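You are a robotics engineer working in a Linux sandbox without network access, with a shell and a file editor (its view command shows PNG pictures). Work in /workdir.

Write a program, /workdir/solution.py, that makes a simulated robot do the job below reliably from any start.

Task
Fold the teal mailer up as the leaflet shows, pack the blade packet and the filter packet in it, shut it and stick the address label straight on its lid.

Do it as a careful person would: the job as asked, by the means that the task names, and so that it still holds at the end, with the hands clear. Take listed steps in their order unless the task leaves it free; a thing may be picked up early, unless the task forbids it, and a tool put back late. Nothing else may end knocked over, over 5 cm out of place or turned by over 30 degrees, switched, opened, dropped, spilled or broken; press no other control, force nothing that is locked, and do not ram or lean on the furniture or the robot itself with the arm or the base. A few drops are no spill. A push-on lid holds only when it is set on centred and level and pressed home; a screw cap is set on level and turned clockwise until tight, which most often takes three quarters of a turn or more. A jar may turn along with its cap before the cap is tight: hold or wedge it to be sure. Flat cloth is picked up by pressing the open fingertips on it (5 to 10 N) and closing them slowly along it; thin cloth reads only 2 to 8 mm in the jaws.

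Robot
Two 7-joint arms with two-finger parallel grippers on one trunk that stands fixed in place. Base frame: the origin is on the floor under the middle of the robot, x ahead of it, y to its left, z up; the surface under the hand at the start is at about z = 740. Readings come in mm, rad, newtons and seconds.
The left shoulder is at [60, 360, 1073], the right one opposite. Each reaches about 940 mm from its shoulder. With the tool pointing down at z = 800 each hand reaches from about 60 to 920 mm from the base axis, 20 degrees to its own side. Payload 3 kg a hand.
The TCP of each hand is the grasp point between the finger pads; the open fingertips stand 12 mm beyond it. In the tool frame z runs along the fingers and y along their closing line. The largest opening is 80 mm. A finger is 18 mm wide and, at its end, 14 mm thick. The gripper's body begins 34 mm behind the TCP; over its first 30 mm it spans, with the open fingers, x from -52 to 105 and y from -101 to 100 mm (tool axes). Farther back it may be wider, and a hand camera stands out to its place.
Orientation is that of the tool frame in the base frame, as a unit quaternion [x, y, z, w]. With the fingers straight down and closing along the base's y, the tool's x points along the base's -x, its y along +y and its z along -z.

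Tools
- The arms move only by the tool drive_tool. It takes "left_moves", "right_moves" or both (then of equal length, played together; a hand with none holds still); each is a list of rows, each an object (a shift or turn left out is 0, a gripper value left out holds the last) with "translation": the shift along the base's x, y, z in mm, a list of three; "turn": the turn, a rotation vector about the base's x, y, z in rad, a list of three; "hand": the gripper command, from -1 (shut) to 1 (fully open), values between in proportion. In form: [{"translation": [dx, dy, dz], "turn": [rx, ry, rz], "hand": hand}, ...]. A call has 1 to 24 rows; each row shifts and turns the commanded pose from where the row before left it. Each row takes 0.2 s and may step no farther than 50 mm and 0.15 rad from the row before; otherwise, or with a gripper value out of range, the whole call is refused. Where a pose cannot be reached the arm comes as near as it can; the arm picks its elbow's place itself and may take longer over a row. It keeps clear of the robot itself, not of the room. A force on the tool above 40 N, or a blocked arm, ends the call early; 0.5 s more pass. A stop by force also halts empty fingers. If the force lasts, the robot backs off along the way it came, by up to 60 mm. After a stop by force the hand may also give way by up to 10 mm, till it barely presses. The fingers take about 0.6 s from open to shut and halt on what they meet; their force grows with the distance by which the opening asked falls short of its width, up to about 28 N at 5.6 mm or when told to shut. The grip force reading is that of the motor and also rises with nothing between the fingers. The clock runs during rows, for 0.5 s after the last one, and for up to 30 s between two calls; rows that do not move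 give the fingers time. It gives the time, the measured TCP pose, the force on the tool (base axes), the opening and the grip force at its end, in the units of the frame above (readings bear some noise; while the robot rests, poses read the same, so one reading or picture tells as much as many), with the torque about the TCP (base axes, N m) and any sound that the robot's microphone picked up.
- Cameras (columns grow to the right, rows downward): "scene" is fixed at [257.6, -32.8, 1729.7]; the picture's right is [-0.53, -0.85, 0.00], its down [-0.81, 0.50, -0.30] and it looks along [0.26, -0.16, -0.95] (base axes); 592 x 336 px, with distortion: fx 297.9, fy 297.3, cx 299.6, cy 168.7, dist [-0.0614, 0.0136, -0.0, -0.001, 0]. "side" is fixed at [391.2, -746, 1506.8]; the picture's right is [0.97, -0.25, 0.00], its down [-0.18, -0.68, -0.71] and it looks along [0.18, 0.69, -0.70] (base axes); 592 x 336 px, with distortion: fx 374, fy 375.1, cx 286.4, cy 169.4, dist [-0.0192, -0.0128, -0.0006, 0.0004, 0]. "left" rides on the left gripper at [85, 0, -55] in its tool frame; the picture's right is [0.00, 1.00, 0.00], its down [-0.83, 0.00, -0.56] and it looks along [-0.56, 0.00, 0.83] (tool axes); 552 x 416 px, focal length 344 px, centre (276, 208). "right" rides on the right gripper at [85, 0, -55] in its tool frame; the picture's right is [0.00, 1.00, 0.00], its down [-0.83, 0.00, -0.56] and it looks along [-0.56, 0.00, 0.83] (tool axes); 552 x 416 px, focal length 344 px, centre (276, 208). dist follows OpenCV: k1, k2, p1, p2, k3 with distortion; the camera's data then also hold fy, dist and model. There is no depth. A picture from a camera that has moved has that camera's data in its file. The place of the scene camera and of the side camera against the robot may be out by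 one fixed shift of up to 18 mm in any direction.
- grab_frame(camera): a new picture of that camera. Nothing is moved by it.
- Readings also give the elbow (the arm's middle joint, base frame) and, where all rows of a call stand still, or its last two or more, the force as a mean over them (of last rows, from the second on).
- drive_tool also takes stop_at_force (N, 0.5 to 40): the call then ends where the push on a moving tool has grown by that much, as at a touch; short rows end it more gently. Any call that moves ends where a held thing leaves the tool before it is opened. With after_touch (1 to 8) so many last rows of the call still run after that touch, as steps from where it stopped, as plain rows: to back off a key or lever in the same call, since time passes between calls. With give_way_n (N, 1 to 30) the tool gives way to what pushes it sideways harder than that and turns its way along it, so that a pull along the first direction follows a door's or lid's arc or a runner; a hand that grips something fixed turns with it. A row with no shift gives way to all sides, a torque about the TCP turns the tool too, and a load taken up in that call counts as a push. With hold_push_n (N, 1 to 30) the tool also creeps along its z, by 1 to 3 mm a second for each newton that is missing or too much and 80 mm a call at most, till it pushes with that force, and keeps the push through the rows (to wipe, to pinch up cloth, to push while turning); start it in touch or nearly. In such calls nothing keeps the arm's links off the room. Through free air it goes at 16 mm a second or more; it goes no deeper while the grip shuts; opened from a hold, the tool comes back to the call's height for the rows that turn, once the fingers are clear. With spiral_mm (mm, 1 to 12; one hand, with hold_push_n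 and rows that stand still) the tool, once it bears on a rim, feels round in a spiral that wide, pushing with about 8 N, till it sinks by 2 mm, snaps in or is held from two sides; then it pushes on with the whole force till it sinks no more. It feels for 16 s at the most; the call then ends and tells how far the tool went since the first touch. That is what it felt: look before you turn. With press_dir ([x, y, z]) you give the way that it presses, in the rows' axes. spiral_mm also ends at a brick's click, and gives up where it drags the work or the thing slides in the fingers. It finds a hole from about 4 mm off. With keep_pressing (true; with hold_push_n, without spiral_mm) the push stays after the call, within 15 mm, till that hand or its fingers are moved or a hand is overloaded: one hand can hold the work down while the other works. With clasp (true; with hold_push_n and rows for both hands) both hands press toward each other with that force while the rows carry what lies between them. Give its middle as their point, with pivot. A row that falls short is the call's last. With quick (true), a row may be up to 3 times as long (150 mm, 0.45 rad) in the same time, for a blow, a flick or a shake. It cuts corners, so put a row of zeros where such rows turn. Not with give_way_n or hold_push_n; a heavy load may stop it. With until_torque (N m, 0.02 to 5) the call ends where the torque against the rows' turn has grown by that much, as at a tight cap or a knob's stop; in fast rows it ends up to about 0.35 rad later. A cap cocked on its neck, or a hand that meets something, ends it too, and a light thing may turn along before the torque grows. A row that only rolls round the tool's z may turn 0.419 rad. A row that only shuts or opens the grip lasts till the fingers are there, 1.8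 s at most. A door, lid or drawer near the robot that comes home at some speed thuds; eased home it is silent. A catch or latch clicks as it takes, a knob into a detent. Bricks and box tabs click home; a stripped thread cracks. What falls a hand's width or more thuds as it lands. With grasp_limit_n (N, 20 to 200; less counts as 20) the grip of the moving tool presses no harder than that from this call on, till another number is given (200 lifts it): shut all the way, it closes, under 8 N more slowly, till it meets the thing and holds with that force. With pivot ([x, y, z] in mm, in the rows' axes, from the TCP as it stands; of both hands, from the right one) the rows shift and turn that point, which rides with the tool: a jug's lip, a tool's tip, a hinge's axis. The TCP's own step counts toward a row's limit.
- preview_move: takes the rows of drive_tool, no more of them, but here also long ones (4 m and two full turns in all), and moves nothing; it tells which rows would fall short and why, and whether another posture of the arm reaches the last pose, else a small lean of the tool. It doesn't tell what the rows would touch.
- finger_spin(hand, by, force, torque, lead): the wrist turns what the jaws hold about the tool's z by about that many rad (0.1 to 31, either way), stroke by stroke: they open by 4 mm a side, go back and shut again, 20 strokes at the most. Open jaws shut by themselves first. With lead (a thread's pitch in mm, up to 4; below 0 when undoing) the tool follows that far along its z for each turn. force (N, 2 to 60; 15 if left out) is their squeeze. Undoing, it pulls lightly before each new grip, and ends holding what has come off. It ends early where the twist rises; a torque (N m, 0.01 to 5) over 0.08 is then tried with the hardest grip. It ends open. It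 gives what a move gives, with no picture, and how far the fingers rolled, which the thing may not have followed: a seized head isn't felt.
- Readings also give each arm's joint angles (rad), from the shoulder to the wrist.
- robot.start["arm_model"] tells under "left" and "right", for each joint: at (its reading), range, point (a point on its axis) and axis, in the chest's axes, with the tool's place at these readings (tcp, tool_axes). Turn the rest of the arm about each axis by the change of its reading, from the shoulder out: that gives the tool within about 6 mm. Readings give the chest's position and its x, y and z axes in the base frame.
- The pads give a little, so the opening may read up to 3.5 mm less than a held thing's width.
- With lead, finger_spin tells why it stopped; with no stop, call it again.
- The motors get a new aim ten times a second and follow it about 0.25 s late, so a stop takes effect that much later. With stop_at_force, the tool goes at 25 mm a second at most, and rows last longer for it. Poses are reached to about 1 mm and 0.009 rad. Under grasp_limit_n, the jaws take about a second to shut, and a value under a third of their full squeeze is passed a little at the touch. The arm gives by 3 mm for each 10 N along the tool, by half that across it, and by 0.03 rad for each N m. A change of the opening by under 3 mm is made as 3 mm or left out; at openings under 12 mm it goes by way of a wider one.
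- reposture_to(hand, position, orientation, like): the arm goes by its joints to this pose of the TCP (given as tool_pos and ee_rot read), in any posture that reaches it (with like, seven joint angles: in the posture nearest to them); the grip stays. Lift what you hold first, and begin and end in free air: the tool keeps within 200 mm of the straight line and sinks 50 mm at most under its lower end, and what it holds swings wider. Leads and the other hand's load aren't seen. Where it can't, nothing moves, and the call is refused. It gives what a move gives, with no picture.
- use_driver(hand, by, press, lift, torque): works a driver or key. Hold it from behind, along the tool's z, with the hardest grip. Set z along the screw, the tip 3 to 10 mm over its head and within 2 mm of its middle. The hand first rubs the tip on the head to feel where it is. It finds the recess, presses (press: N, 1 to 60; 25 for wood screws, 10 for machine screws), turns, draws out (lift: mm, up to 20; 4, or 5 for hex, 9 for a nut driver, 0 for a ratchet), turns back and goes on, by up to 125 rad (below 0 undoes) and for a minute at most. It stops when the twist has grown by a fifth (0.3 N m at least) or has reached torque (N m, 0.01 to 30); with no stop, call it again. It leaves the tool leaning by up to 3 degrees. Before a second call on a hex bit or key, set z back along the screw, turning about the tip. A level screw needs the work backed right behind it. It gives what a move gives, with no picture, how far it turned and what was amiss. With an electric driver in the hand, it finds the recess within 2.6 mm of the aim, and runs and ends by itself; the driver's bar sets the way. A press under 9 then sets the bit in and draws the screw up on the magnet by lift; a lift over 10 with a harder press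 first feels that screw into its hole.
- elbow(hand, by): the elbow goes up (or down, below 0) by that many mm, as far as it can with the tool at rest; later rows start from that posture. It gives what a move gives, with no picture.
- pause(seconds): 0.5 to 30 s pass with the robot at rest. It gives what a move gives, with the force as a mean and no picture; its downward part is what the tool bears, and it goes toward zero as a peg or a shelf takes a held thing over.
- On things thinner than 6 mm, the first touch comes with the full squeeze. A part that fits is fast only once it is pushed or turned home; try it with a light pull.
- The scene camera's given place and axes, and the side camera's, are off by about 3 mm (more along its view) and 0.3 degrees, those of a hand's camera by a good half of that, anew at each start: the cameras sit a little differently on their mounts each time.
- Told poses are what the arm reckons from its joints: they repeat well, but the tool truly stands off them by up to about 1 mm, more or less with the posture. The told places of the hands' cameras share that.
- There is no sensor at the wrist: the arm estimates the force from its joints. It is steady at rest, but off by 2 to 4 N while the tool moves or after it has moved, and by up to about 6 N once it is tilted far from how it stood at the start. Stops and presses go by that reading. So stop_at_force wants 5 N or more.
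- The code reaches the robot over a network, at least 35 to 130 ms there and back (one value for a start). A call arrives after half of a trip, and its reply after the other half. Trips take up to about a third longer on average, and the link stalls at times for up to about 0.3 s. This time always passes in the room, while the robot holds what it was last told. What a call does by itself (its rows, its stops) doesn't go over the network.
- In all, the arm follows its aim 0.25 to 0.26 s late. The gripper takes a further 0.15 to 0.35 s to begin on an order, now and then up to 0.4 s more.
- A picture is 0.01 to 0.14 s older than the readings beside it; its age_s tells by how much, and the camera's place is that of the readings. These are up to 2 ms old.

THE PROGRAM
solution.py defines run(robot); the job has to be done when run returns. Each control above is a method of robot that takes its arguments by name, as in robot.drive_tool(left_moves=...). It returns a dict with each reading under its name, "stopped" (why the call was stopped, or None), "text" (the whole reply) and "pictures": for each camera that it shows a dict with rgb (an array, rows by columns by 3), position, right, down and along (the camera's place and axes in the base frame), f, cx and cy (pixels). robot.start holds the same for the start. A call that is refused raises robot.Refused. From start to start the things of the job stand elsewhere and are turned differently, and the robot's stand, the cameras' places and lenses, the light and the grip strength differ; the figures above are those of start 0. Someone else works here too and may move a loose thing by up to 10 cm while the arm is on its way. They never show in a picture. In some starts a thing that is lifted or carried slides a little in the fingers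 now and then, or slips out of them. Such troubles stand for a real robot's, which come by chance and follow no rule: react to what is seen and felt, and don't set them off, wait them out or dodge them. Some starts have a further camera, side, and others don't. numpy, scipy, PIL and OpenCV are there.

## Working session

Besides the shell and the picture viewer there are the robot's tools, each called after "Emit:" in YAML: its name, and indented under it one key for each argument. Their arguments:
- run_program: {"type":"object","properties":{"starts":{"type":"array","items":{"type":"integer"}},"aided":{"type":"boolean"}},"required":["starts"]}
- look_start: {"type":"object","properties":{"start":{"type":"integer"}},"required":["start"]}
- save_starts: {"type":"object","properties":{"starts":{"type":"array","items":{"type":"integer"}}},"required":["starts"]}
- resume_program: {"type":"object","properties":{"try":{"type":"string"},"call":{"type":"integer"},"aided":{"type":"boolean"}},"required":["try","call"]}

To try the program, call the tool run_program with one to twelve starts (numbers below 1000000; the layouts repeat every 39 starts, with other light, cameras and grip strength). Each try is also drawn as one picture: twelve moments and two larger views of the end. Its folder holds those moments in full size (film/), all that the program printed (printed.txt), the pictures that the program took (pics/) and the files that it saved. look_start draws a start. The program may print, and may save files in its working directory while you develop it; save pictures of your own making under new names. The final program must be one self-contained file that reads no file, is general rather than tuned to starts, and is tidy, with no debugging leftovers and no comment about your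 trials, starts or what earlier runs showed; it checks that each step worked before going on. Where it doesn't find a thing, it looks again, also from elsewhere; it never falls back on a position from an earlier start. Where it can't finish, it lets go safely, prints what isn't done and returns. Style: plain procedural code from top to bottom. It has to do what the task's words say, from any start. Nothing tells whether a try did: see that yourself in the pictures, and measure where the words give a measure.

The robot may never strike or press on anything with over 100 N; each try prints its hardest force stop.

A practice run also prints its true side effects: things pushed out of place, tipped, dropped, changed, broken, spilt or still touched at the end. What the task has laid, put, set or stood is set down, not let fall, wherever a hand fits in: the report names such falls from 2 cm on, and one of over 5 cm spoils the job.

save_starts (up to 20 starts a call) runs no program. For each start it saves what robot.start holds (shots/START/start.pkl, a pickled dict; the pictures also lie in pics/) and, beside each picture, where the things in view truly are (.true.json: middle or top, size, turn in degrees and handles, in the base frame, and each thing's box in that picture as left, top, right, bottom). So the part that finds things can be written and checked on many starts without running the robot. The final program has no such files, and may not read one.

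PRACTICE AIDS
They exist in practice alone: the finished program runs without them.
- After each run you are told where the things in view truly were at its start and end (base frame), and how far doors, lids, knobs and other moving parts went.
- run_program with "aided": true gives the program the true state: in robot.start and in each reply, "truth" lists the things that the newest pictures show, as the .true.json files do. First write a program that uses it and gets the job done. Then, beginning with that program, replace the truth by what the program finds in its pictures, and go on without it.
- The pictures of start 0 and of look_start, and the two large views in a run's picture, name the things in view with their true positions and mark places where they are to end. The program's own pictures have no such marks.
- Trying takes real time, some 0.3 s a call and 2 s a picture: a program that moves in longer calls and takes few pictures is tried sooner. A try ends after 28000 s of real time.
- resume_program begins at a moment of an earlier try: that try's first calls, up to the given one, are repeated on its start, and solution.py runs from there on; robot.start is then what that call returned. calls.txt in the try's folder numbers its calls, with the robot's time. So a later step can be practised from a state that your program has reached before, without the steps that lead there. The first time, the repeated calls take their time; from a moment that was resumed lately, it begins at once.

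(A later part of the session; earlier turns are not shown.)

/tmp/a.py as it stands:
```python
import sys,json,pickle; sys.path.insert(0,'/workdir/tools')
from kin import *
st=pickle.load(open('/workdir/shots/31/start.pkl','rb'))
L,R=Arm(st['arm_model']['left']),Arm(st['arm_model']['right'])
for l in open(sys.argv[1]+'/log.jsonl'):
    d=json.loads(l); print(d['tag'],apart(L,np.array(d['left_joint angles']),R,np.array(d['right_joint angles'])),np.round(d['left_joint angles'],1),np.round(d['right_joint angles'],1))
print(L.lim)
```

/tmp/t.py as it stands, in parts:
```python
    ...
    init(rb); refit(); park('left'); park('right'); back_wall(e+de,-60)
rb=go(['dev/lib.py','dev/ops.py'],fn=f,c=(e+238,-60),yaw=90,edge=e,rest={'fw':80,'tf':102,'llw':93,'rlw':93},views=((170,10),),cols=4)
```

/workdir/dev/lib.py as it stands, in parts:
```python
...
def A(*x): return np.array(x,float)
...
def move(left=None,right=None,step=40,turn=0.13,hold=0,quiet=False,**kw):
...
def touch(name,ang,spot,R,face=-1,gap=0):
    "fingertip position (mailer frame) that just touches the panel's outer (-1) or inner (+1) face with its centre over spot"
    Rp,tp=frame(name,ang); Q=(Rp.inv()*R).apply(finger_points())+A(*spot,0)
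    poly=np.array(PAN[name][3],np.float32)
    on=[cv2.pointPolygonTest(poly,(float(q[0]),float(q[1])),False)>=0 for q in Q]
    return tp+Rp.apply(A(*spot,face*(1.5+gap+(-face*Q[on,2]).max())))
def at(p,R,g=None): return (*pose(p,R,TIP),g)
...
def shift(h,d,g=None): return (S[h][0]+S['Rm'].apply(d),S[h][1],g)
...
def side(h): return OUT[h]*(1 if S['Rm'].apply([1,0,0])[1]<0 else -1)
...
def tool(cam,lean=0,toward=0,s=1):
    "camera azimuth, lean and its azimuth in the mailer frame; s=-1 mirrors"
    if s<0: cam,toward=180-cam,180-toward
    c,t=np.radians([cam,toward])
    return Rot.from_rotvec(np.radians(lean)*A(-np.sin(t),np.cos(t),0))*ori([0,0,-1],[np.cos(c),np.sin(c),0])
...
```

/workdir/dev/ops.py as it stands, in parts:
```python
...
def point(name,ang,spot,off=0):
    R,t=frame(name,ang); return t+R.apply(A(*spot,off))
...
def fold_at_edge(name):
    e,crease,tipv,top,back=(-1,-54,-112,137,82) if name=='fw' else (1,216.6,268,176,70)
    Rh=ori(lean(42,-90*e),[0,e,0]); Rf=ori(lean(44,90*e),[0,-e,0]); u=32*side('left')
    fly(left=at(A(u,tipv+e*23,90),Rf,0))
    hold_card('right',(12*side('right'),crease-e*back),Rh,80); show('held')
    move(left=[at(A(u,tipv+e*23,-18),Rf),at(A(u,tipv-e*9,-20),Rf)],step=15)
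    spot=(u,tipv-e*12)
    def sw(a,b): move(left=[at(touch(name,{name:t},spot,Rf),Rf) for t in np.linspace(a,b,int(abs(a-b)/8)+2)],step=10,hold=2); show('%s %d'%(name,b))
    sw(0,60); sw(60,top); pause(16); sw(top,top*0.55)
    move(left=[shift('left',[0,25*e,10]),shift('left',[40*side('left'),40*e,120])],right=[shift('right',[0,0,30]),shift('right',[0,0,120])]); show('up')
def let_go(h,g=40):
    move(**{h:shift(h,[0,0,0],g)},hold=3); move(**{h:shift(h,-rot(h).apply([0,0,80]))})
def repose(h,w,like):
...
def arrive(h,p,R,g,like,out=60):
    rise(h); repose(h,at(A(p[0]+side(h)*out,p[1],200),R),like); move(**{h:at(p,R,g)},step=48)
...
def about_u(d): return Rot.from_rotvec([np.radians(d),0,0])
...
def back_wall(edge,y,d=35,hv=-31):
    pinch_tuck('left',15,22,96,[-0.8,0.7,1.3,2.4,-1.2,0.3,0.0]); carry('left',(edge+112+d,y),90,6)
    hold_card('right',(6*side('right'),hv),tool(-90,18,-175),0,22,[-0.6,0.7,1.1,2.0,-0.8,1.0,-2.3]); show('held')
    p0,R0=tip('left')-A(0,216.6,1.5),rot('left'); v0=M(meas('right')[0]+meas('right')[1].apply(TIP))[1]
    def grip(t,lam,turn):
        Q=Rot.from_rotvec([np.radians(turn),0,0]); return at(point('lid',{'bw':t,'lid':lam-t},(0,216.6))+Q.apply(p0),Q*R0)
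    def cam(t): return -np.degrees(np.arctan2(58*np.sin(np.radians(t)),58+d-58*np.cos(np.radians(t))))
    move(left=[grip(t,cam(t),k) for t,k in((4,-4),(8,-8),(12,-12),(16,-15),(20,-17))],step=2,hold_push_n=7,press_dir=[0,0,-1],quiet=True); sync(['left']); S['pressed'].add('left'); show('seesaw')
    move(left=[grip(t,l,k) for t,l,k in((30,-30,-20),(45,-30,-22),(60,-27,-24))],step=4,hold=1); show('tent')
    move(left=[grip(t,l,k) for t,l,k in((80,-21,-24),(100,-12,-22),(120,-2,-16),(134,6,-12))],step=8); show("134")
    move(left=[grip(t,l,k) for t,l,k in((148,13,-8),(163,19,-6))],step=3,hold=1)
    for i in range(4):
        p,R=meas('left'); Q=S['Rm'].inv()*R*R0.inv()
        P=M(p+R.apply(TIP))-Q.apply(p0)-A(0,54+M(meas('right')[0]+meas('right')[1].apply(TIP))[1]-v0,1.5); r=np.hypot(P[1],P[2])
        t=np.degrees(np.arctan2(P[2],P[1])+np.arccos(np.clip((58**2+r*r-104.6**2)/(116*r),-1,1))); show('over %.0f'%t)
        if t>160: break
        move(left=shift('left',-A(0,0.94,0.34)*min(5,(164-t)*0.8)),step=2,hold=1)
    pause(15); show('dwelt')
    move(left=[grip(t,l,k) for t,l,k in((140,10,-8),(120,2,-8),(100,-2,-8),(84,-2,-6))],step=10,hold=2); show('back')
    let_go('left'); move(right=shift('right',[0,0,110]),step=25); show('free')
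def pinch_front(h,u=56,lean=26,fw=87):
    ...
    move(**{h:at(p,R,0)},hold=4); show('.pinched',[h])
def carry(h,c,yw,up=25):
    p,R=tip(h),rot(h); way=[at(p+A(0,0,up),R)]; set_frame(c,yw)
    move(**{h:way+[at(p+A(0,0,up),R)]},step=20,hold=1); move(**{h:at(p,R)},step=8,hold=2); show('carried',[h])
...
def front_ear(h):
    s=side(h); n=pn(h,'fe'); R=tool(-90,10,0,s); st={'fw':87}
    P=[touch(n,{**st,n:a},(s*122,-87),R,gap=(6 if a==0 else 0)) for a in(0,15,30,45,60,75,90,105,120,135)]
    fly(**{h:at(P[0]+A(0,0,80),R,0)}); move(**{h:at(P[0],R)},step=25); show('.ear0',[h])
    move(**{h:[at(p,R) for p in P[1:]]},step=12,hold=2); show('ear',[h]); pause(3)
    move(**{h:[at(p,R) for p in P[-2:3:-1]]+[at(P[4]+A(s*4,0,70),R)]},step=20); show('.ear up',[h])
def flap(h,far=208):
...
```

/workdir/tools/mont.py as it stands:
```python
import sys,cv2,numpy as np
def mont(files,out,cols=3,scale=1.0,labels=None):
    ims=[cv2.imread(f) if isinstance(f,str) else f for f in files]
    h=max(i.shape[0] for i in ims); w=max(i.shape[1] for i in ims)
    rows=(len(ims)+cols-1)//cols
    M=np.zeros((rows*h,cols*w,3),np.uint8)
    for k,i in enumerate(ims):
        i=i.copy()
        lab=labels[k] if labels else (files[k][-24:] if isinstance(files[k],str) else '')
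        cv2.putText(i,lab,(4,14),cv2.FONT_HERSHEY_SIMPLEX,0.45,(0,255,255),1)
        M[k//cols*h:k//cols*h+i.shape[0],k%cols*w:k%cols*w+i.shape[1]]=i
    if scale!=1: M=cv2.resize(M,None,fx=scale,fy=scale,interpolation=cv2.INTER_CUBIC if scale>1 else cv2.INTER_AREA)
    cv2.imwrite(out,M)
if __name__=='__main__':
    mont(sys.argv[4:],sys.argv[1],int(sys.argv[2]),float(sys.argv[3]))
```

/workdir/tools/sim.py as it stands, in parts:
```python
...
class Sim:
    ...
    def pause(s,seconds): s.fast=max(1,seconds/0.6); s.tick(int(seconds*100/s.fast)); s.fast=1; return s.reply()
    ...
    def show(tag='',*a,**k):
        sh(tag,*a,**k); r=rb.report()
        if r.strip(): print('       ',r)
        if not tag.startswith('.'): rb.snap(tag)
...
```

View /workdir/start0/pics/000_scene.png

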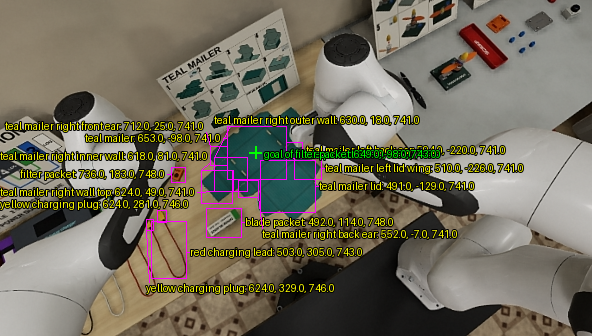

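```bash
cd /workdir && tools/pr 027 | head -80; tools/pr 032 | head -60; tools/pr 014 | head -60
```

```text
6.5 .down | l[-149 74 0] F[-1 -2 3] g0.0 | r[149 74 0] F[-1 -1 4] g0.0 | box[0 0 1] y-90.0 t0 | 
7.5 .in | l[-145 70 0] F[-5 3 5] g0.0 | r[145 70 0] F[1 2 4] g0.0 | box[0 0 1] y-90.0 t0 | 
11.5 pushed | l[-143 66 0] F[-1 0 3] g0.0 | r[144 68 0] F[9 3 5] g0.0 | box[1 -1 1] y-90.0 t0 | 
31.0 held | l[-30 -136 90] F[-1 -0 1] g0.0 | r[10 27 8] F[7 -9 24] g79.9 | box[0 0 1] y-90.0 t0 | 
36.8 fw 60 | l[-30 -88 36] F[-1 -4 -1] g0.0 | r[10 29 10] F[5 -6 23] g79.9 | box[-1 2 7] y-90.0 t6 | bw=6 fw=41
40.0 fw 137 | l[-29 -23 36] F[0 -1 3] g0.0 | r[10 29 8] F[4 -2 24] g79.9 | box[-1 2 1] y-90.0 t0 | fw=133
59.5 fw 75 | l[-30 -75 44] F[-0 1 2] g0.0 | r[10 30 8] F[4 -1 23] g79.9 | box[-1 2 1] y-90.0 t0 | fw=79
  SHORT right [  0.2  -0.5 -11] 0.007 []
61.0 up | l[-70 -115 164] F[0 -1 1] g0.0 | r[11 27 117] F[3 0 -4] g79.9 | box[-1 2 2] y-90.0 t0 | fw=79
75.5 pinched | r[-50 -60 30] F[-0 0 -0] g2.6 | box[0 -6 1] y-90.0 t0 | fw=90
78.0 lifted | r[-49 -60 209] F[-0 2 -2] g2.6 | box[0 -16 151] y-90.0 t34 | fw=56
87.1 turned | r[-50 -59 210] F[1 0 -0] g2.6 | box[0 -14 151] y90.0 t35 | fw=56
90.5 set | r[-50 -59 30] F[1 -2 0] g2.6 | box[1 -5 2] y90.0 t0 | fw=90 row=3 rwt=6
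93.5 free | r[-50 -59 109] F[-1 -0 -2] g39.6 | box[0 -5 4] y90.0 t1 | fw=79 rwt=3
109.0 held | l[30 292 91] F[0 -0 1] g0.0 | r[-11 147 8] F[-7 8 24] g79.7 | box[1 0 4] y90.0 t1 | fw=79
114.9 tf 60 | l[30 246 31] F[0 3 -3] g0.0 | r[-11 145 8] F[-5 4 24] g79.7 | box[1 -1 4] y90.0 t2 | fw=79 tf=57
  SHORT left [-2.4  0.3  3] 0.004 []
119.2 tf 176 | l[29 178 14] F[0 0 5] g0.0 | r[-11 145 8] F[-5 4 24] g79.7 | box[1 -2 4] y90.0 t2 | fw=79 tf=170
139.1 tf 96 | l[30 219 43] F[0 -1 1] g0.0 | r[-11 145 8] F[-5 3 24] g79.7 | box[1 -2 4] y90.0 t2 | fw=79 tf=102
141.3 up | l[70 259 162] F[-0 -0 0] g0.0 | r[-13 147 117] F[-1 -1 -2] g79.7 | box[0 0 4] y90.0 t1 | fw=79 tf=102
  SHORT left [-3.6  2.3  0] 0.004 []
159.2 .pinched | r[-18 210 24] F[-0 0 -1] g2.6 | box[0 0 4] y90.0 t1 | riw=3 rwt=3 tf=104
  SHORT left [-3.8  2.2  1] 0.009 []
161.2 lift | l[156 182 61] F[1 -2 -0] g0.0 | r[-18 211 69] F[0 -1 -3] g2.6 | box[1 3 12] y90.0 t9 | tf=94
167.6 down | l[108 182 10] F[1 0 -1] g0.0 | r[-17 206 21] F[1 2 13] g2.6 | box[-1 -1 3] y90.0 t1 | rlw=38 tf=114
169.8 100 | l[74 168 40] F[2 -0 0] g0.0 | r[-17 205 21] F[1 -1 12] g2.6 | box[-4 -3 2] y89.0 t0 | rlw=104 tf=113
  SHORT left [-3.1  2.8  1] 0.007 []
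172.1 156 | l[42 168 22] F[2 -1 2] g0.0 | r[-17 206 21] F[1 -1 13] g2.6 | box[-4 -2 2] y89.0 t0 | rlw=157 tf=113
  SHORT left [-3.1  3.5  1] 0.007 []
  SHORT left [-2.9  3.4  1] 0.008 []
188.5 up | l[131 169 139] F[-0 0 0] g0.0 | r[-17 205 21] F[0 -1 14] g2.6 | box[-3 -3 2] y89.0 t0 | rlw=93 tf=113
  SHORT left [-4.   2.9  2] 0.005 []
  SHORT left [-4.3  2.4  1] 0.006 []
  SHORT left [-4.4  2.6  1] 0.005 []
208.1 .pinched | l[15 213 25] F[1 0 1] g2.6 | box[0 3 2] y89.0 t0 | rlw=93 tf=104
  SHORT left [-3.8  2.8  1] 0.005 []
210.1 lift | l[16 213 71] F[-0 0 0] g2.6 | r[-159 180 57] F[1 -0 0] g0.0 | box[1 7 11] y89.0 t10 | rlw=93 tf=94
  SHORT left [-3.9  2.   2] 0.006 []
216.5 down | l[15 209 23] F[1 0 13] g2.6 | r[-111 181 7] F[-0 -1 -1] g0.0 | box[-1 3 2] y89.0 t0 | llw=34 rlw=93 tf=113
218.8 100 | l[16 208 23] F[1 -0 12] g2.6 | r[-77 166 37] F[-1 2 -3] g0.0 | box[1 2 2] y90.0 t0 | llw=101 rlw=93 tf=113
221.0 156 | l[16 208 23] F[2 -0 12] g2.6 | r[-45 166 19] F[-1 0 0] g0.0 | box[1 2 2] y90.0 t0 | llw=159 rlw=93 tf=113
237.5 up | l[16 208 23] F[4 0 13] g2.6 | r[-135 167 137] F[1 0 -3] g0.0 | box[1 2 2] y90.0 t0 | llw=96 rlw=93 tf=113
245.7 .pinched | l[15 217 24] F[0 -0 0] g2.6 | box[-1 1 2] y89.0 t0 | llw=96 rlw=93 tf=90
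259.5 held | l[15 216 25] F[1 -1 0] g2.6 | r[-25 -31 3] F[-3 8 24] g70.1 | box[0 0 1] y90.0 t0 | fw=78 llw=96 rlw=93 tf=89
  SHORT left [  0.5  54.  -74] 0.335 ['left hand out of reach approached as far as the arm can: row 3 (row 3: the arm would meet the other arm; short by 4.0 mm and 0.017 rad)']
260.7 lift | l[15 208 62] F[-0 -2 -1] g2.6 | r[-25 -32 3] F[-3 6 22] g70.1 | box[0 0 2] y90.0 t1 | bw=9 fw=78 llw=96 lid=5 rlw=93 tf=83
  STOP stopped in row 9 (left hand): the force on the tool passed its limit a
262.9 low | l[14 236 24] F[-0 -7 1] g2.6 | r[-21 -29 3] F[-1 6 1] g70.3 | box[1 15 2] y90.0 t0 | fw=67 llw=96 rlw=93 tf=77
266.7 tent | l[15 194 24] F[1 4 2] g2.6 | r[-22 -31 4] F[0 -2 0] g70.3 | box[-2 -21 2] y89.0 t0 | fw=67 llw=96 rlw=93 tf=92
  SHORT left [  1.   41.4 -18] 0.225 ['left hand out of reach approached as far as the arm can: row 6 (row 6: the arm would meet the other arm; short by 6.0 mm and 0.017 rad)']
268.5 over | l[15 167 45] F[-0 4 0] g2.6 | r[-22 -31 4] F[0 -2 3] g70.3 | box[-1 -50 2] y89.0 t0 | bw=5 fw=67 llw=96 lid=4 rlw=93 tf=75
  SHORT left [  0.8   3.  -44] 0.211 ['left hand out of reach approached as far as the arm can: row 1 (row 1: the arm would meet the other arm; short by 8.0 mm and 0.052 rad)']
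284.9 back | l[15 167 45] F[-1 2 1] g2.6 | r[-22 -31 4] F[0 -1 4] g70.3 | box[-1 -50 2] y89.0 t0 | bw=5 fw=67 llw=96 lid=4 rlw=93 tf=75
  SHORT left [  0.9   2.6 -43] 0.211 []
  SHORT left [ -29.1    9.1 -117] 0.211 ['left hand out of reach approached as far as the arm can: row 1 (row 1: the arm would meet the other arm; short by 40.0 mm and 0.0 rad)']
289.1 free | l[15 166 45] F[-0 -0 1] g39.6 | r[-22 -30 112] F[0 -1 0] g70.3 | box[-1 -50 2] y89.0 t0 | fw=67 llw=96 rlw=93 tf=83
  SHORT left [ -29.3    8.8 -118] 0.217 []
300.1 .pinched | r[-56 -56 38] F[0 -0 2] g2.9 | box[0 -1 2] y89.0 t0 | fw=87
305.1 carried | r[-56 -56 38] F[0 0 2] g2.9 | box[0 -1 1] y90.0 t0 | fw=87
306.5 held | l[453 194 209] F[-0 -0 0] g39.6 | r[-56 -57 38] F[-0 2 8] g2.9 | box[0 -1 2] y90.0 t0 | fw=86
  STOP stopped in row 14 (left hand): the force on the tool passed its limit 
314.0 .ear0 | l[114 56 37] F[-0 0 -0] g0.0 | box[-5 -6 2] y90.0 t0 | fw=88 rlw=93
  SHORT left [ 9.5 -7.4 -0] 0.356 ['left hand out of reach approached as far as the arm can: row 1 (row 1: the arm would meet the other arm; short by 3.0 mm and 0.087 rad)']
320.2 ear | l[73 30 40] F[1 -0 0] g0.0 | box[-5 -6 2] y90.0 t0 | fw=88 rlw=93
  SHORT left [ 8.9 -7.3 -0] 0.356 []
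  SHORT left [ 9.  -7.3 -0] 0.354 []
  SHORT left [ 9.2 -6.5 -0] 0.356 []
330.5 .ear up | l[98 22 110] F[-0 -2 -0] g24.0 | box[-5 -6 2] y90.0 t0 | fw=88
  SHORT left [ 9.2 -7.6 -0] 0.348 []
  SHORT left [ 9.  -7.4 -0] 0.351 []
333.1 .ear0 | l[129 -80 33] F[1 -0 0] g0.0 | box[-5 -6 2] y90.0 t0 | fw=88
  SHORT left [ 9.8 -7.4 -0] 0.351 []
336.5 ear | l[79 -24 36] F[4 0 0] g0.0 | box[-5 -5 2] y90.0 t0 | fw=87 rfe=115
  SHORT left [ 9.7 -7.7 -0] 0.351 []
342.5 .ear up | l[131 -40 105] F[0 -0 -0] g0.0 | box[-5 -6 2] y90.0 t0 | fw=88 rfe=65
  SHORT left [ 8.5 -7.3 -0] 0.347 []
  SHORT left [ 9.  -7.5 -1. ] 0.349 []
  SHORT left [ 9.  -7.7 -0] 0.349 []
347.1 tilt | l[196 -15 45] F[1 -1 0] g0.0 | r[-73 -61 71] F[1 -0 -2] g2.9 | box[-9 -7 42] y90.0 t15 | fw=81 liw=3 lwt=4 rfe=65
350.7 .down | l[196 -15 44] F[1 -0 -2] g0.0 | r[-56 -58 38] F[1 -1 8] g2.9 | box[1 -1 3] y90.0 t1 | fw=85 rfe=66 riw=10 row=17 rwt=12
256.6 .pinched | l[15 214 24] F[0 -1 2] g2.6 | box[-1 0 2] y89.0 t0 | fw=78 llw=96 rlw=93 tf=96
260.0 carried | l[15 214 24] F[1 -0 2] g2.6 | box[0 1 2] y90.0 t0 | fw=78 llw=96 rlw=93 tf=96
270.0 held | l[15 214 24] F[0 -1 -0] g2.6 | r[-6 -31 4] F[0 7 23] g0.0 | box[0 1 1] y90.0 t0 | fw=78 llw=96 rlw=93 tf=96
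274.2 seesaw | l[15 211 1] F[3 9 2] g2.6 | r[-6 -32 6] F[0 2 23] g0.0 | box[0 -1 5] y90.0 t4 | bw=3 fw=78 llw=96 lid=-27 rlw=93 tf=102
277.2 tent | l[15 182 25] F[0 6 -3] g2.6 | r[-6 -35 5] F[3 -5 19] g0.0 | box[0 -3 3] y90.0 t2 | bw=53 fw=78 llw=96 lid=-83 rlw=93 tf=102
280.4 over | l[15 121 63] F[3 8 1] g2.6 | r[-6 -35 4] F[2 -5 22] g0.0 | box[0 -3 1] y90.0 t0 | bw=135 fw=78 llw=96 lid=-136 rlw=93 tf=74
  SHORT left [ 0.7 -4.8 -1. ] 0.015 []
298.2 back | l[15 161 88] F[-2 -1 0] g2.6 | r[-6 -34 4] F[3 -3 22] g0.0 | box[0 -3 1] y90.0 t0 | bw=82 fw=78 llw=96 lid=-78 rlw=93 tf=92
  SHORT left [ 0.2 -5.8 -0] 0.013 []
  SHORT left [ 0.8 -5.4 -1. ] 0.014 []
302.7 free | l[45 152 161] F[0 0 -0] g39.6 | r[-6 -30 103] F[0 -1 -2] g0.0 | box[0 -3 1] y90.0 t0 | bw=73 fw=78 llw=96 lid=-79 rlw=93 tf=92
  SHORT left [ 0.7 -5.7 -0] 0.013 []
Traceback (most recent call last):
  File "solution.py" line 313 in run
    if ang('back wall')<55: show('bad'); return
       ^^^^^^^^^^^^^^^^^^^
TypeError: '<' not supported between instances of 'NoneType' and 'int'
#1 th120 | l[-35 -36 42] F[-2 -3 1] g0.0 | box[-1 0 1] y-90.0 t0 | fw=119
#2    rel | l[-35 -90 29] F[-1 -0 0] g0.0 | box[-1 0 1] y-90.0 t0 | fw=65
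#4 th120 | l[-35 -35 42] F[-1 -3 1] g0.0 | box[-1 0 1] y-90.0 t0 | fw=120
#5    rel | l[-35 -91 29] F[-1 1 2] g0.0 | box[-1 0 1] y-90.0 t0 | fw=70
#6 th140 | l[-35 -23 32] F[-2 -7 6] g0.0 | box[-1 0 1] y-90.0 t0 | fw=137 lfe=-4 rfe=-4
#7    rel | l[-35 -90 28] F[-0 -1 3] g0.0 | box[-1 0 1] y-90.0 t0 | fw=76 lfe=-1 rfe=-1
#8 th155 | l[-35 -19 29] F[-2 -14 13] g0.0 | box[-1 0 1] y-90.0 t0 | fw=145 lfe=-22 rfe=-22
#9    rel | l[-35 -88 32] F[-0 0 2] g0.0 | box[-1 0 1] y-90.0 t0 | fw=81 lfe=-8 rfe=-8
#10 th165 | l[-35 -17 26] F[-6 -13 18] g0.0 | box[-1 0 1] y-90.0 t0 | fw=151 lfe=-41 rfe=-41
#11    rel | l[-35 -85 35] F[-0 0 2] g0.0 | box[-1 0 1] y-90.0 t0 | fw=85 lfe=-24 rfe=-24
#12 th165 | l[-35 -16 23] F[-5 -12 15] g0.0 | box[-1 0 1] y-90.0 t0 | fw=156 lfe=-59 rfe=-61
#13    rel | l[-36 -85 35] F[-0 -1 1] g0.0 | box[-1 0 1] y-90.0 t0 | fw=88 lfe=-27 rfe=-28
#14 th173 | l[-35 -15 22] F[-4 -14 23] g0.0 | box[-1 0 1] y-90.0 t0 | fw=157 lfe=-59 rfe=-65
#15    rel | l[-35 -85 35] F[-1 1 1] g0.0 | box[-1 0 1] y-90.0 t0 | fw=90 lfe=-29 rfe=-31
#16 wait | l[-35 -85 35] F[-1 2 1] g0.0 | box[-1 0 1] y-90.0 t0 | fw=90 lfe=-29 rfe=-31
```

```bash
cd /workdir && python3 - <<'E'
s=open('dev/ops.py').read()
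a=s.index("    move(left=[grip(t,l,k) for t,l,k in((80,-21,-24),(100,-12,-22)")
b=s.index("    let_go('left'); move(right=shift('right',[0,0,110])")
s=s[:a]+"""    move(left=[grip(t,l,k) for t,l,k in((80,-21,-24),(100,-12,-22),(120,-3,-18),(139,5,-14))],step=8); show('over')
    pause(15)
    move(left=[grip(t,l,k) for t,l,k in((120,2,-10),(100,0,-5),(80,2,0))],step=10,hold=2); show('back')
"""+s[b:]
s=s.replace("sw(0,60); sw(60,top); pause(16); sw(top,top*0.55)","""sw(0,60); sw(60,top)
    if name=='fw':
        move(left=[at(touch(name,{name:t},spot,Rf),Rf) for t in(145,152,159,163)],step=2.5,hold=2); show('over'); top=150
    pause(16); show('dwelt'); sw(top,top*0.53)""")
s=s.replace("def carry(","""def pinch_back(h,u=83,lean=32,z=36):
    s=side(h)
    def grip(bw,g=None): return at(point('bw',{'bw':bw},(s*u,54+z)),about_u(bw-90)*tool(0,lean,0,s),g)
    R=about_u(-14)*tool(0,lean,0,s); p=point('bw',{'bw':76},(s*u,54+z))
    arrive(h,p-R.apply([0,0,85]),R,40,[-0.7,0.6,1.1,2.1,-0.2,0.7,-1.3],out=20); move(**{h:at(p,R)},step=20)
    move(**{h:at(p,R,0)},hold=4); show('.pinched',[h]); move(**{h:grip(89)},step=4,hold=1); show('.upright',[h])
def carry(""")
s=s.replace("for a in(0,15,30,45,60,75,90,105,120,135)]","for a in(-40,-25,-10,5,20,35,50,65,80,95,110,125,140,152)]").replace("gap=(6 if a==0 else 0)","gap=(5 if a==-40 else 0)")
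s=s.replace("[at(p,R) for p in P[-2:3:-1]]+[at(P[4]+A(s*4,0,70),R)]","[at(p,R) for p in P[-2:6:-1]]+[at(P[7]+A(s*4,0,70),R)]")
open('dev/ops.py','w').write(s)
E
cat dev/a.py dev/b.py; cat /tmp/t.py; cat /tmp/flt; sed -n 1,200p tools/post.py
```

```text
EDGE=465
SIDE={'left':-1,'right':1}
def slide(n=5,**plan):
    move(**plan,step=5,turn=0.05,hold_push_n=n,press_dir=[0,0,-1],quiet=True); sync(plan)
def to_edge(c,yaw):
    R={h:ori([0,0,-1],[-SIDE[h],0,0]) for h in HANDS}
    corner={h:A(SIDE[h]*143.5,69,0) for h in HANDS}
    off={h:A(SIDE[h]*6,6,0) for h in HANDS}
    move(**{h:at(corner[h]+off[h]+A(0,0,120),R[h],0) for h in HANDS})
    move(**{h:at(corner[h]+off[h]+A(0,0,2.5),R[h],0) for h in HANDS},step=20)
    r=note(S['robot'].drive_tool(left_moves=[{}]*5,right_moves=[{}]*5,hold_push_n=5,press_dir=[0,0,-1])); sync(); show('down')
    def here(h): return at(A(*corner[h][:2],tip(h)[2]),R[h])
    slide(**{h:here(h) for h in HANDS}); show('in')
    c0,y0=S['c'][:2].copy(),S['Rm'].as_euler('zyx',degrees=True)[0]; way={h:[] for h in HANDS}
    for k in np.linspace(0,1,5)[1:]:
        set_frame(c0+k*(A(*c)-c0),y0+k*(yaw-y0))
        for h in HANDS: way[h].append(here(h))
    slide(**way); show('pushed')
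    move(**{h:[shift(h,off[h]*0.4+A(0,0,5)),shift(h,A(0,0,100))] for h in HANDS})
def front_wall():
    Rh=ori(lean(42,90),[0,-1,0]); Rf=ori(lean(44,-90),[0,1,0]); u=-32
    move(right=at(A(12,28,60),Rh,80),left=at(A(u,-135,70),Rf,0))
    move(right=at(A(12,28,11.5),Rh),left=at(A(u,-135,-18),Rf),step=15)
    move(left=at(A(u,-103,-20),Rf),step=10)
    press('right',14,rows=8,keep=True); show('held')
    def sweep(a,b):
        move(left=[at(touch('fw',{'fw':t},(u,-100),Rf),Rf) for t in np.linspace(a,b,int(abs(a-b)/8)+2)],step=10,hold=2,quiet=True); show('fw %d'%b)
    sweep(0,60); sweep(60,137); pause(20); sweep(137,70); 
    move(left=[shift('left',[0,-25,10]),shift('left',[-40,-40,120])],right=[shift('right',[0,0,30]),shift('right',[0,0,120])]); show('up')
def run(robot):
    init(robot); refit(); to_edge((EDGE+85,-60),-90); refit(); print(S['c']); front_wall(); pic('side')
SIDE={'left':-1,'right':1}
def turned(h,pivot,rotvec,g=None):
    "the hand's pose turned about a mailer-frame point"
    Q=Rot.from_rotvec(np.radians(rotvec)); return at(A(*pivot)+Q.apply(tip(h)-pivot),Q*rot(h),g)
def pinch_front(h,u):
    R=ori([0,0,-1],[SIDE[h],0,0])
    move(**{h:at(A(u,-60,110),R,50)}); move(**{h:[at(A(u,-60,36),R)]},step=20)
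    move(**{h:at(A(u,-54,36),R,0)},step=2,hold=4); show('pinched',[h])
def back_wall():
    Rh=ori(lean(52,180),[1,0,0])
    move(left=at(A(-200,0,160),ori([0,0,-1],[0,1,0])))
    pinch_front('right',45)
    move(right=shift('right',[0,20,0]),step=10); set_frame(W([0,20,0]),S['Rm'].as_euler('zyx',degrees=True)[0]); show('moved',['right'])
    flat=(*S['right'],None)
    move(right=turned('right',(208,0,0),(0,14,0)),left=at(A(-165,170,70),Rh),step=20); show('tilt',['right']); print(T('left lid wing')); pic('side')
    move(left=[at(A(-155,170,28),Rh),at(A(-110,170,28),Rh)],step=12)
    move(right=flat,step=8); show('down')
    move(right=shift('right',[0,0,0],50),hold=3); move(right=shift('right',[0,0,70]))
    move(right=at(A(0,-26,90),DOWN,70)); move(right=at(A(0,-26,14),DOWN),step=20); move(right=at(A(0,-26,5),DOWN),step=3); press('right',24,rows=6,keep=True); show('held')
    def sweep(a,b): 
        move(left=[at(touch('llw',{'bw':t},(-110,172),Rh),Rh) for t in np.linspace(a,b,int(abs(a-b)/7)+2)],step=20,hold=2); show('bw %d'%b)
    sweep(25,60); sweep(60,106); pic('side'); sweep(106,45)
    for n in (1,1,2,4):
        sweep(50,106)
        for i in range(n): pause(30)
        sweep(106,50)
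def run(robot):
    init(robot); refit(); back_wall()
import sys; sys.path.insert(0,'/workdir/tools')
from post import *
e,de=int(sys.argv[1]),int(sys.argv[2])
def f(G,rb):
    globals().update({k:v for k,v in G.items() if k not in('PAN','H','P')})
    S['q']=0
    init(rb); refit(); park('left'); park('right'); back_wall(e+de,-60)
rb=go(['dev/lib.py','dev/ops.py'],fn=f,c=(e+238,-60),yaw=90,edge=e,rest={'fw':80,'tf':102,'llw':93,'rlw':93},views=((170,10),),cols=4)
#!/bin/bash
sed 's/F\[[^]]*\]//g; s/| [lr] tip\[[^]]*\] *g[0-9.]*//g; s/[LR]f[+-]\/[a-z]*:[0-9]* //g; s/F\/[lr]:[0-9]* //g' | grep -v '^ *$' | cut -c1-200
"best swivels for logged two-hand paths"
import sys; sys.path.insert(0,'/workdir/tools')
from sim import *
import sim as _s
_c=Sim.check
def check(s,hs):
    s.path=getattr(s,'path',[]); s.path.append({h:(s.cmd[h][0].copy(),s.cmd[h][1].as_matrix(),s.q[h][6]) for h in H}); _c(s,hs)
Sim.check=check
def ik3(a,p,Rt,q,q3,it=40):
    q=q.copy(); q[2]=q3; I=[0,1,3,4,5,6]
    for k in range(it):
        t,R,P,A=a.fk(q); e=np.r_[(p-t)/300,Rot.from_matrix(Rt@R.T).as_rotvec()]
        if np.abs(e).max()<1e-3: break
        J=np.r_[np.cross(A,t-P).T/300,A.T][:,I]; dq=J.T@np.linalg.solve(J@J.T+1e-3*np.eye(6),e); q[I]+=dq*min(1,0.4/np.abs(dq).max())
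    return q,(a.margin(q).min() if np.abs(e).max()<1e-2 else -9)
def table(rb,path,d=(0,0,0),n=10,Q=(-0.8,-0.4,0,0.4,0.8,1.2),tag=''):
    path=[path[i] for i in np.linspace(0,len(path)-1,n).astype(int)]; sol={}
    for h in H:
        for q3 in Q:
            q=np.array([0.5-q3,0.6,q3,2.1,0,0.6,path[0][h][2]]); qs=[];mg=9
            for w in path: q,m=ik3(rb.arm[h],w[h][0]+d,w[h][1],q,q3); qs.append(q); mg=min(mg,m)
            sol[h,q3]=qs,mg
    print(tag,d,'rows left q3, cols right q3'); print('        '+' '.join('%4.1f(%4.1f)'%(b,sol['right',b][1]) for b in Q))
    for a in Q: print('%4.1f(%4.1f)'%(a,sol['left',a][1]),' '.join('%10d'%min(apart(rb.arm['left'],x,rb.arm['right'],y)[0] for x,y in zip(sol['left',a][0],sol['right',b][0])) for b in Q))
def follow(a,path,h,q,d):
    qs=[];mg=9;err=0
    for w in path: q,e=a.ik(w[h][0]+d,w[h][1],q,it=12); qs.append(q); mg=min(mg,a.margin(q).min()); err=max(err,e)
    return qs,(mg if err<3 else -err)
def search(rb,path,h,qo=None,D=((0,0,0),),n=24,tag='',top=6):
    path=[path[i] for i in np.unique(np.linspace(0,len(path)-1,n).astype(int))]; a=rb.arm[h]; out=[]; seen=[]; o=[x for x in H if x!=h][0]
    for q3 in(-0.9,-0.4,0.1,0.6,1.0,1.4):
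        for q5 in(-1.8,0,1.8):
            for q7 in(-2.6,-0.8,1.0):
                q,m=ik3(a,*path[0][h][:2],np.array([0.5-q3,0.6,q3,2.1,q5,0.6,q7]),q3)
                if m<0.05 or any(np.abs(q-x).max()<0.2 for x in seen): continue
                seen.append(q); res=[]
                for d in D:
                    d=np.array(d,float); qs,mg=follow(a,path,h,a.ik(path[0][h][0]+d,path[0][h][1],q,it=30)[0],d); cl=999
                    if qo is not None:
                        po,_=follow(rb.arm[o],path,o,rb.arm[o].ik(path[0][o][0]+d,path[0][o][1],np.array(qo,float),it=30)[0],d)
                        cl=min((apart(a,x,rb.arm[o],y)[0]) for x,y in zip(qs,po))
                    res.append((round(mg,2),cl))
                out.append((min(min(m/0.3,c/60) for m,c in res),q.round(1).tolist(),res))
    print(tag,h)
    for x in sorted(out,reverse=True)[:top]: print('   %.2f'%x[0],x[1],[(float(a),int(b)) for a,b in x[2]])
```

```bash
cd /workdir && cat tools/sim.py; tail -15 runs/027_start31/solution.py 2>/dev/null; ls runs/027_start31
```

```text
"offline replica with floating hands. usage: sim.py PROG.py [start] [key=val...]"
import sys,json,glob,pickle,numpy as np,os,mujoco,time
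sys.path.insert(0,'/workdir/tools')
from geom import *; from kin import *
from mont import mont
H=('left','right')
LONG={'fw':'front wall','bw':'back wall','lid':'lid','tf':'tuck flap'}
for s,n in(('r','right'),('l','left')):
    for k,v in dict(fe='front ear',be='back ear',ow='outer wall',wt='wall top',iw='inner wall',lw='lid wing').items(): LONG[s+k]=n+' '+v
MY={k:{'fw':.23,'bw':.23,'lid':.21,'tf':.2}.get(k) or {'fe':.07,'be':.07,'ow':.15,'wt':.14,'iw':.14,'lw':.13}[k[1:]] for k in LONG}
def fl(a): return ' '.join('%.6g'%x for x in np.ravel(a))
def wq(R): return np.roll(R.as_quat(),1)
class Sim:
    class Refused(Exception): pass
    def __init__(s,start=31,edge=465,mu=0.75,c=None,yaw=None,rest={},ik=True,lock=(),err=(0,0,0),things=()):
        s.start=pickle.load(open(f'/workdir/shots/{start}/start.pkl','rb')); th={}
        for f in glob.glob(f'/workdir/shots/{start}/pics/*.true.json'):
            for t in json.load(open(f))['things']: th[t['name']]=t
        c=c or th['teal mailer']['centre'][:2]; yaw=th['teal mailer']['yaw'] if yaw is None else yaw
        s.err=np.array(err,float); assets=''; s.verts={}
        def mesh(n,V,x=''):
            nonlocal assets; lo,hi=V.min(0),V.max(0)
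            if len(V)==8 and np.all((V==lo)|(V==hi)):
                s.verts[n]=V; return f'<geom name="{n}" type="box" pos="{fl((lo+hi)/2000)}" size="{fl((hi-lo)/2000)}" {x}/>'
            assets+=f'<mesh name="{n}" vertex="{fl(V/1000)}"/>'; s.verts[n]=V
            return f'<geom name="{n}" type="mesh" mesh="{n}" {x}/>'
        def panel(n):
            par,pv,ax,poly=PAN[n]
            j=f'<joint name="{n}" pos="{fl(np.r_[pv,0]/1000)}" axis="{fl([*ax,0])}" armature="2e-5" damping="0.002" range="-170 180"/>' if par else '<freejoint name="base"/>'
            at='' if par else f'pos="{c[0]/1000} {c[1]/1000} 0.7416" euler="0 0 {yaw}"'
            return f'<body name="{n}" {at}>{j}{mesh(n,slab(poly),"density=%r friction=%r"%("260",os.environ.get("MU","0.8")))}'+''.join(panel(k) for k in PAN if PAN[k][0]==n)+'</body>'
        bodies=panel('base'); eq=act=''
        for h in H:
            P=hand_parts(0); g=lambda n:mesh(h[0].upper()+n,P[n],f'mass="0" friction="{mu}" priority="2"')
            b=''.join(f'<joint name="{h}{i}" type="slide" axis="{fl(np.eye(3)[i])}" stiffness="5500" damping="250"/>' for i in range(3))
            b+=f'<joint name="{h}b" type="ball" stiffness="33" damping="1.5"/><inertial pos="0 0 0" mass="2" diaginertia=".02 .02 .02"/>'
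            b+=''.join(g(n) for n in P if n[0]!='f')
            for sg,n in((1,'f+'),(-1,'f-')):
                b+=f'<body name="{h}{n}" gravcomp="1"><joint name="{h}{n}" type="slide" axis="0 {sg} 0" damping="100" armature="0.5" range="0 0.041" solreflimit="0.005 1" solimplimit="0.99 0.999 0.001"/><inertial pos="0 0 0" mass=".05" diaginertia="1e-5 1e-5 1e-5"/>{g(n+"tip")}{g(n+"mid")}</body>'
            bodies+=f'<body name="{h}" gravcomp="1">{b}</body>'
            eq+=f'<joint joint1="{h}f+" joint2="{h}f-" solref="0.005 1" solimp="0.99 0.999 0.001"/>'
            act+=f'<position joint="{h}f+" kp="20000" forcerange="-56 56"/>'
        s.things={}
        for n in things:
            if n not in th: continue
            t=th[n]; V=box(*[(-x/2,x/2) for x in t['size']]); s.things[n]=t['size']
            bodies+=f'<body name="{n}" pos="{t["centre"][0]/1000} {t["centre"][1]/1000} {(740.1+t["size"][2]/2)/1000}" euler="0 0 {t["yaw"]}"><freejoint/>{mesh(n,V,"density=%r friction=%r"%("500","0.5"))}</body>'
        ex=''.join(f'<exclude body1="{h}f+" body2="{h}f-"/>' for h in H)+''.join(f'<exclude body1="{x}ow" body2="{x}iw"/>' for x in 'lr')
        xml=f'''<mujoco><option timestep="0.0025" integrator="implicitfast" cone="elliptic" impratio="10"><flag multiccd="enable"/></option>
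<default><geom solref="0.005 1" solimp="0.98 0.995 0.0003"/></default><asset>{assets}</asset>
<worldbody><geom name="table" type="box" pos="{edge/1000+.35} 0 0.725" size=".35 1 .015" friction="0.7" priority="1"/>{bodies}</worldbody>
<contact>{ex}</contact><equality>{eq}</equality><actuator>{act}</actuator></mujoco>'''
        s.m=m=mujoco.MjModel.from_xml_string(xml); s.d=d=mujoco.MjData(m); s.edge=edge
        s.K=list(LONG); s.j=np.array([m.joint(k).id for k in s.K]); s.qa=m.jnt_qposadr[s.j]; s.my=np.array([MY[k] for k in s.K])
        s.rest=np.radians([rest.get(k,0) for k in s.K]); s.mx=np.where(s.rest!=0,np.abs(s.rest)/0.644+0.175,0); d.qpos[s.qa]=s.rest; s.relax=np.where(s.rest!=0,0.85,1.0); s.locked=set()
        for x in lock:
            for k in('ow','wt','iw'): i=s.K.index(x+k); d.qpos[s.qa[i]]=np.pi/2
        s.ha={h:m.joint(h+'0').qposadr[0] for h in H}; s.ik=ik
        s.arm={h:Arm(s.start['arm_model'][h]) for h in H}; s.q={h:np.array(s.start[h+'_joint angles']) for h in H}
        s.cmd={h:[np.array(s.start[h+'_tool_pos']),Rot.from_quat(s.start[h+'_ee_rot']),80.] for h in H}; s.g={h:80. for h in H}; s.keep={}
        for h in H: s.place(h)
        s.n=-1; s.log={}; s.W={}; s.shots=[]; s.gn=[m.geom(i).name for i in range(m.ngeom)]; s.tick(30); s.start.update(s.reply())
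    def place(s,h):
        a=s.ha[h]; p,R,g=s.cmd[h]; s.d.qpos[a:a+9]=np.r_[(p+s.err)/1000,wq(R),g/2000,g/2000]; s.aim(h,p,R)
    def aim(s,h,p,R): a=s.ha[h]; s.m.qpos_spring[a:a+7]=np.r_[(p+s.err)/1000,wq(R)]
    def force(s,h): a=s.ha[h]; return 5500*(s.d.qpos[a:a+3]-s.m.qpos_spring[a:a+3])
    def tick(s,n=1):
        m,d=s.m,s.d
        for _ in range(n):
            q=d.qpos[s.qa]; s.mx=np.maximum(s.mx,np.abs(q)); e0=0.19+0.42*np.maximum(s.mx-0.19,0)
            s.relax=np.where(np.abs(q-s.rest)>0.95*e0*s.relax,s.relax+(0.85-s.relax)*0.01/7*s.fast,s.relax); e=e0*s.relax
            s.rest=np.clip(s.rest,q-e,q+e); k=s.my/e0; r=s.rest.copy()
            for x in 'lr':
                I=[s.K.index(x+n) for n in('ow','wt','iw')]
                if x not in s.locked and abs(q[I[0]]-np.pi/2)<0.08 and abs(q[I].sum()-1.5*np.pi)<0.06: s.locked.add(x); print('   click',x)
                if x in s.locked: k[I]=8; r[I]=np.pi/2
            m.jnt_stiffness[s.j]=k; m.qpos_spring[s.qa]=r
            for i,h in enumerate(H):
                if h in s.keep:
                    N,u=s.keep[h]; dv=u*np.clip(1.5*(N+s.force(h)@u),-16,16)*0.01; s.cmd[h][0]=s.cmd[h][0]+dv; a=s.ha[h]; m.qpos_spring[a:a+3]+=dv/1000
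                t=s.cmd[h][2]; t=t if t>0.01 else -6; s.g[h]+=np.clip(t-s.g[h],-1.35,1.35); d.ctrl[i]=s.g[h]/2000
            mujoco.mj_step(m,d,4); s.nt=getattr(s,'nt',0)+1
            if s.nt%5==0:
                f=np.zeros(6); tot={}
                for i,(a,b) in enumerate(d.contact.geom):
                    a,b=sorted((s.gn[a],s.gn[b]))
                    if a[0] in 'LR' or s.verbose and 'table' not in(a,b): mujoco.mj_contactForce(m,d,i,f); tot[a,b]=tot.get((a,b),0)+f[0]
                for h in H: tot['F',h[0]]=np.linalg.norm(s.force(h))
                for k,v in tot.items(): s.log[k]=max(s.log.get(k,0),v)
    verbose=False; fast=1
    def gap(s,h): a=s.ha[h]; return 1000*(s.d.qpos[a+7]+s.d.qpos[a+8])
    def truth(s):
        d=s.d; out=[]
        for n,k in [('teal mailer','base')]+[(n,n) for n in s.things]:
            b=d.body(k); R=b.xmat.reshape(3,3)
            out.append({'name':n,'centre':(b.xpos*1000).round(1).tolist(),'yaw':round(float(np.degrees(np.arctan2(R[1,0],R[0,0]))),1),'tilt':round(float(np.degrees(np.arccos(min(1,R[2,2]))))),'size':s.things.get(n)})
        for k,a,j in zip(s.K,s.qa,s.j): out.append({'name':'teal mailer '+LONG[k],'now':round(float(np.degrees(d.qpos[a])),1),'pivot':(d.xanchor[j]*1000).tolist(),'centre':(d.body(k).xipos*1000).tolist()})
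        return out
    def reply(s,stopped=None):
        s.n+=1; r={'stopped':stopped,'text':'time:','time':s.d.time,'truth':s.truth(),'pictures':{}}
        for h in H:
            a=s.ha[h]; q=s.d.qpos
            r.update({h+'_tool_pos':(q[a:a+3]*1000-s.err).tolist(),h+'_ee_rot':np.roll(q[a+3:a+7],-1).tolist(),h+'_finger_gap':max(0,s.gap(h)),h+'_ft_force':s.force(h).tolist(),h+'_finger_force':0,h+'_joint angles':s.q[h].tolist()})
        return r
    def report(s):
        c=' '.join('%s/%s:%.0f'%(a.replace('tip',''),b,v) for (a,b),v in sorted(s.log.items()) if v>0.05)
        w=' '.join('!%s=%s'%kv for kv in s.W.items()); s.log={}; s.W={}
        return c+' '+w
    def snap(s,tag=''):
        G=[{},{},{},{}]; b=s.d.body('base'); yaw=np.arctan2(b.xmat[3],b.xmat[0]); Q=Rot.from_euler('z',-yaw); c=np.r_[b.xpos[:2]*1000,740]
        for n,V in s.verts.items():
            b=s.d.body(s.m.geom(n).bodyid[0]); G[0 if n in PAN else 1 if n[0]=='L' else 2 if n[0]=='R' else 3][n]=Q.apply(V@b.xmat.reshape(3,3).T+b.xpos*1000-c)
        s.shots.append((tag,list(zip(G,(TEAL,CL,CR,(200,200,200))))))
    def film(s,views=((-60,30),),cols=4,size=(400,320),sc=0.85):
        ims=[render(g,az,el,ctr=np.array([0,20,70]),s=sc,size=size,title=t) for t,g in s.shots for az,el in views]
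        if ims: mont(ims,'/workdir/out/sim.png',cols,1,['']*len(ims))
    def check(s,hs):
        if not s.ik: return
        def w(k,v,t=''):
            if v<s.W.get(k,(1e9,))[0]: s.W[k]=(round(float(v),2),t)
        for h in hs:
            s.q[h],e=s.arm[h].ik(s.cmd[h][0],s.cmd[h][1].as_matrix(),s.q[h],it=14); mg=s.arm[h].margin(s.q[h])
            if e>3: w(h+'_unreach',-e)
            if mg.min()<0.08: w(h+'_lim',mg.min(),'j%d'%(mg.argmin()+1))
        C={h:s.arm[h].caps(s.q[h]) for h in H}
        dd,t=apart(s.arm['left'],s.q['left'],s.arm['right'],s.q['right'])
        if dd<80: w('arms',dd,t)
        for h in hs:
            z=min((min(c[0][2],c[1][2])-c[2],n) for n,c in C[h].items())
            if z[0]<770: w(h+'_low',z[0]-740,z[1])
    def pause(s,seconds): s.fast=max(1,seconds/0.6); s.tick(int(seconds*100/s.fast)); s.fast=1; return s.reply()
    def grab_frame(s,camera): return s.reply()
    def reposture_to(s,hand,position,orientation,like=None):
        s.keep.pop(hand,None); a=s.arm[hand]; q0=s.q[hand].copy(); p=np.array(position); Rt=Rot.from_quat(orientation).as_matrix()
        like=q0 if like is None else np.array(like,float); q=like.copy()
        for i in range(150):
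            t,R,P,A=a.fk(q); e=np.r_[(p-t)/300,Rot.from_matrix(Rt@R.T).as_rotvec()]; J=np.r_[np.cross(A,t-P).T/300,A.T]; Ji=J.T@np.linalg.inv(J@J.T+1e-4*np.eye(6))
            dq=Ji@e+(np.eye(7)-Ji@J)@(like-q)*(0.3 if i<130 else 0); q=np.clip(q+dq*min(1,0.3/np.abs(dq).max()),a.lim[:,0]+.02,a.lim[:,1]-.02)
        if np.abs(e).max()>0.01: print('   reposture failed',hand,q.round(1))
        n=int(np.abs(q-q0).max()/0.1)+2; low=1e9
        for k in np.linspace(0,1,n)[1:]:
            s.q[hand]=q0+k*(q-q0); t,R,_,_=a.fk(s.q[hand]); p0,R0=s.cmd[hand][:2]; v=(Rot.from_matrix(R)*R0.inv()).as_rotvec(); low=min(low,t[2])
            for j in range(1,11): s.aim(hand,p0+(t-p0)*j/10,Rot.from_rotvec(v*j/10)*R0); s.tick()
            s.cmd[hand][:2]=t,Rot.from_matrix(R); s.check([hand])
        s.cmd[hand][:2]=p,Rot.from_quat(orientation); s.aim(hand,*s.cmd[hand][:2]); s.tick(50); return s.reply()
    def drive_tool(s,left_moves=None,right_moves=None,hold_push_n=None,press_dir=None,keep_pressing=False,stop_at_force=None,**kw):
        mv={h:m for h,m in(('left',left_moves),('right',right_moves)) if m}; N=len(next(iter(mv.values()))); assert N<=24; stop=None
        for h in mv:
            s.keep.pop(h,None)
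            if hold_push_n: s.keep[h]=(hold_push_n,np.array(press_dir,float) if press_dir is not None else s.cmd[h][1].apply([0,0,1]))
        F0={h:s.force(h) for h in mv}
        if hold_push_n:
            for i in range(500):
                if all(-s.force(h)@s.keep[h][1]>0.8*hold_push_n for h in mv): break
                s.tick()
        for i in range(N):
            D={h:(np.array(m[i].get('translation',[0,0,0.])),np.array(m[i].get('turn',[0,0,0.]))) for h,m in mv.items()}; n=20
            for h,(dp,v) in D.items():
                assert np.linalg.norm(dp)<=50.001 and np.linalg.norm(v)<=0.1501,(dp,v)
                if 'hand' in mv[h][i]: s.cmd[h][2]=(mv[h][i]['hand']+1)*40
                if stop_at_force: n=max(n,int(np.linalg.norm(dp)/25*100))
            dR={h:Rot.from_rotvec(v/n) for h,(dp,v) in D.items()}
            for k in range(n):
                for h,(dp,v) in D.items(): S=s.cmd[h]; S[0]=S[0]+dp/n; S[1]=dR[h]*S[1]; s.aim(h,S[0],S[1])
                s.tick()
                if k%4==3:
                    for h in H:
                        a=s.m.joint(h+'0').dofadr[0]; F=s.d.qfrc_constraint[a:a+3]
                        if np.linalg.norm(F)>40: stop='40 N on '+h; s.keep.pop(h,None)
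                        elif stop_at_force and h in mv and np.linalg.norm(F-F0[h])>stop_at_force: stop='touch '+h
                    if stop: break
            s.check(mv)
            if stop: break
        if stop:
            for h in mv: a=s.ha[h]; s.cmd[h][0]=s.d.qpos[a:a+3]*1000-s.err; s.aim(h,*s.cmd[h][:2])
        s.tick(50)
        if not keep_pressing:
            for h in mv: s.keep.pop(h,None)
        return s.reply(stop)
def go(files,fn='run',views=((-60,30),),cols=4,**kw):
    rb=Sim(**kw); G={}
    for f in files: exec(compile(open('/workdir/'+f).read(),f,'exec'),G)
    sh=G['show']
    def show(tag='',*a,**k):
        sh(tag,*a,**k); r=rb.report()
        if r.strip(): print('       ',r)
        if not tag.startswith('.'): rb.snap(tag)
    G['show']=show; os.chdir('/workdir/out'); t=time.time()
    try: G[fn](rb) if isinstance(fn,str) else fn(G,rb)
    finally: print('calls',rb.n,'time',round(rb.d.time),'cpu',round(time.time()-t)); rb.film(views,cols)
    return rb
    move(**{h:on(84,20,13)},hold=3); press(h,12); show('.d',[h])
    move(**{h:shift(h,[0,0,0],7)},hold=3); press(h,20); show('.e',[h])
    move(**{h:shift(h,[0,0,0],14)},hold=3); press(h,20); show('shut',[h])
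    move(**{h:shift(h,[0,0,4],24)},hold=3); move(**{h:shift(h,[0,0,80])}); show('off')
def run(robot):
    init(robot); refit(); edge=465
    to_edge((edge+85,-60),-90); refit()
    fold_at_edge('fw'); refit()
    turn_round('right','fw',(edge+238,-60),90); pic('scene'); refit()
    fold_at_edge('tf'); pic('side'); refit()
    wing('left'); let_go('right'); pic('side'); refit(); wing('right'); let_go('left'); pic('side'); refit()
    back_wall(); pic('side'); refit()
    park('left'); pinch_front('right'); carry('right',(edge+100,-60),90); press('right',10,keep=True); show('held')
    back_ear('left'); front_ear('left'); flap('left'); let_go('right'); pic('side'); refit()
    park('right'); pinch_front('left'); carry('left',(edge+100,0),90); press('left',10,keep=True); back_ear('right'); front_ear('right'); flap('right',88); let_go('left'); pic('side')
calls.txt
film
film.png
log.jsonl
pics
printed.txt
solution.py
```

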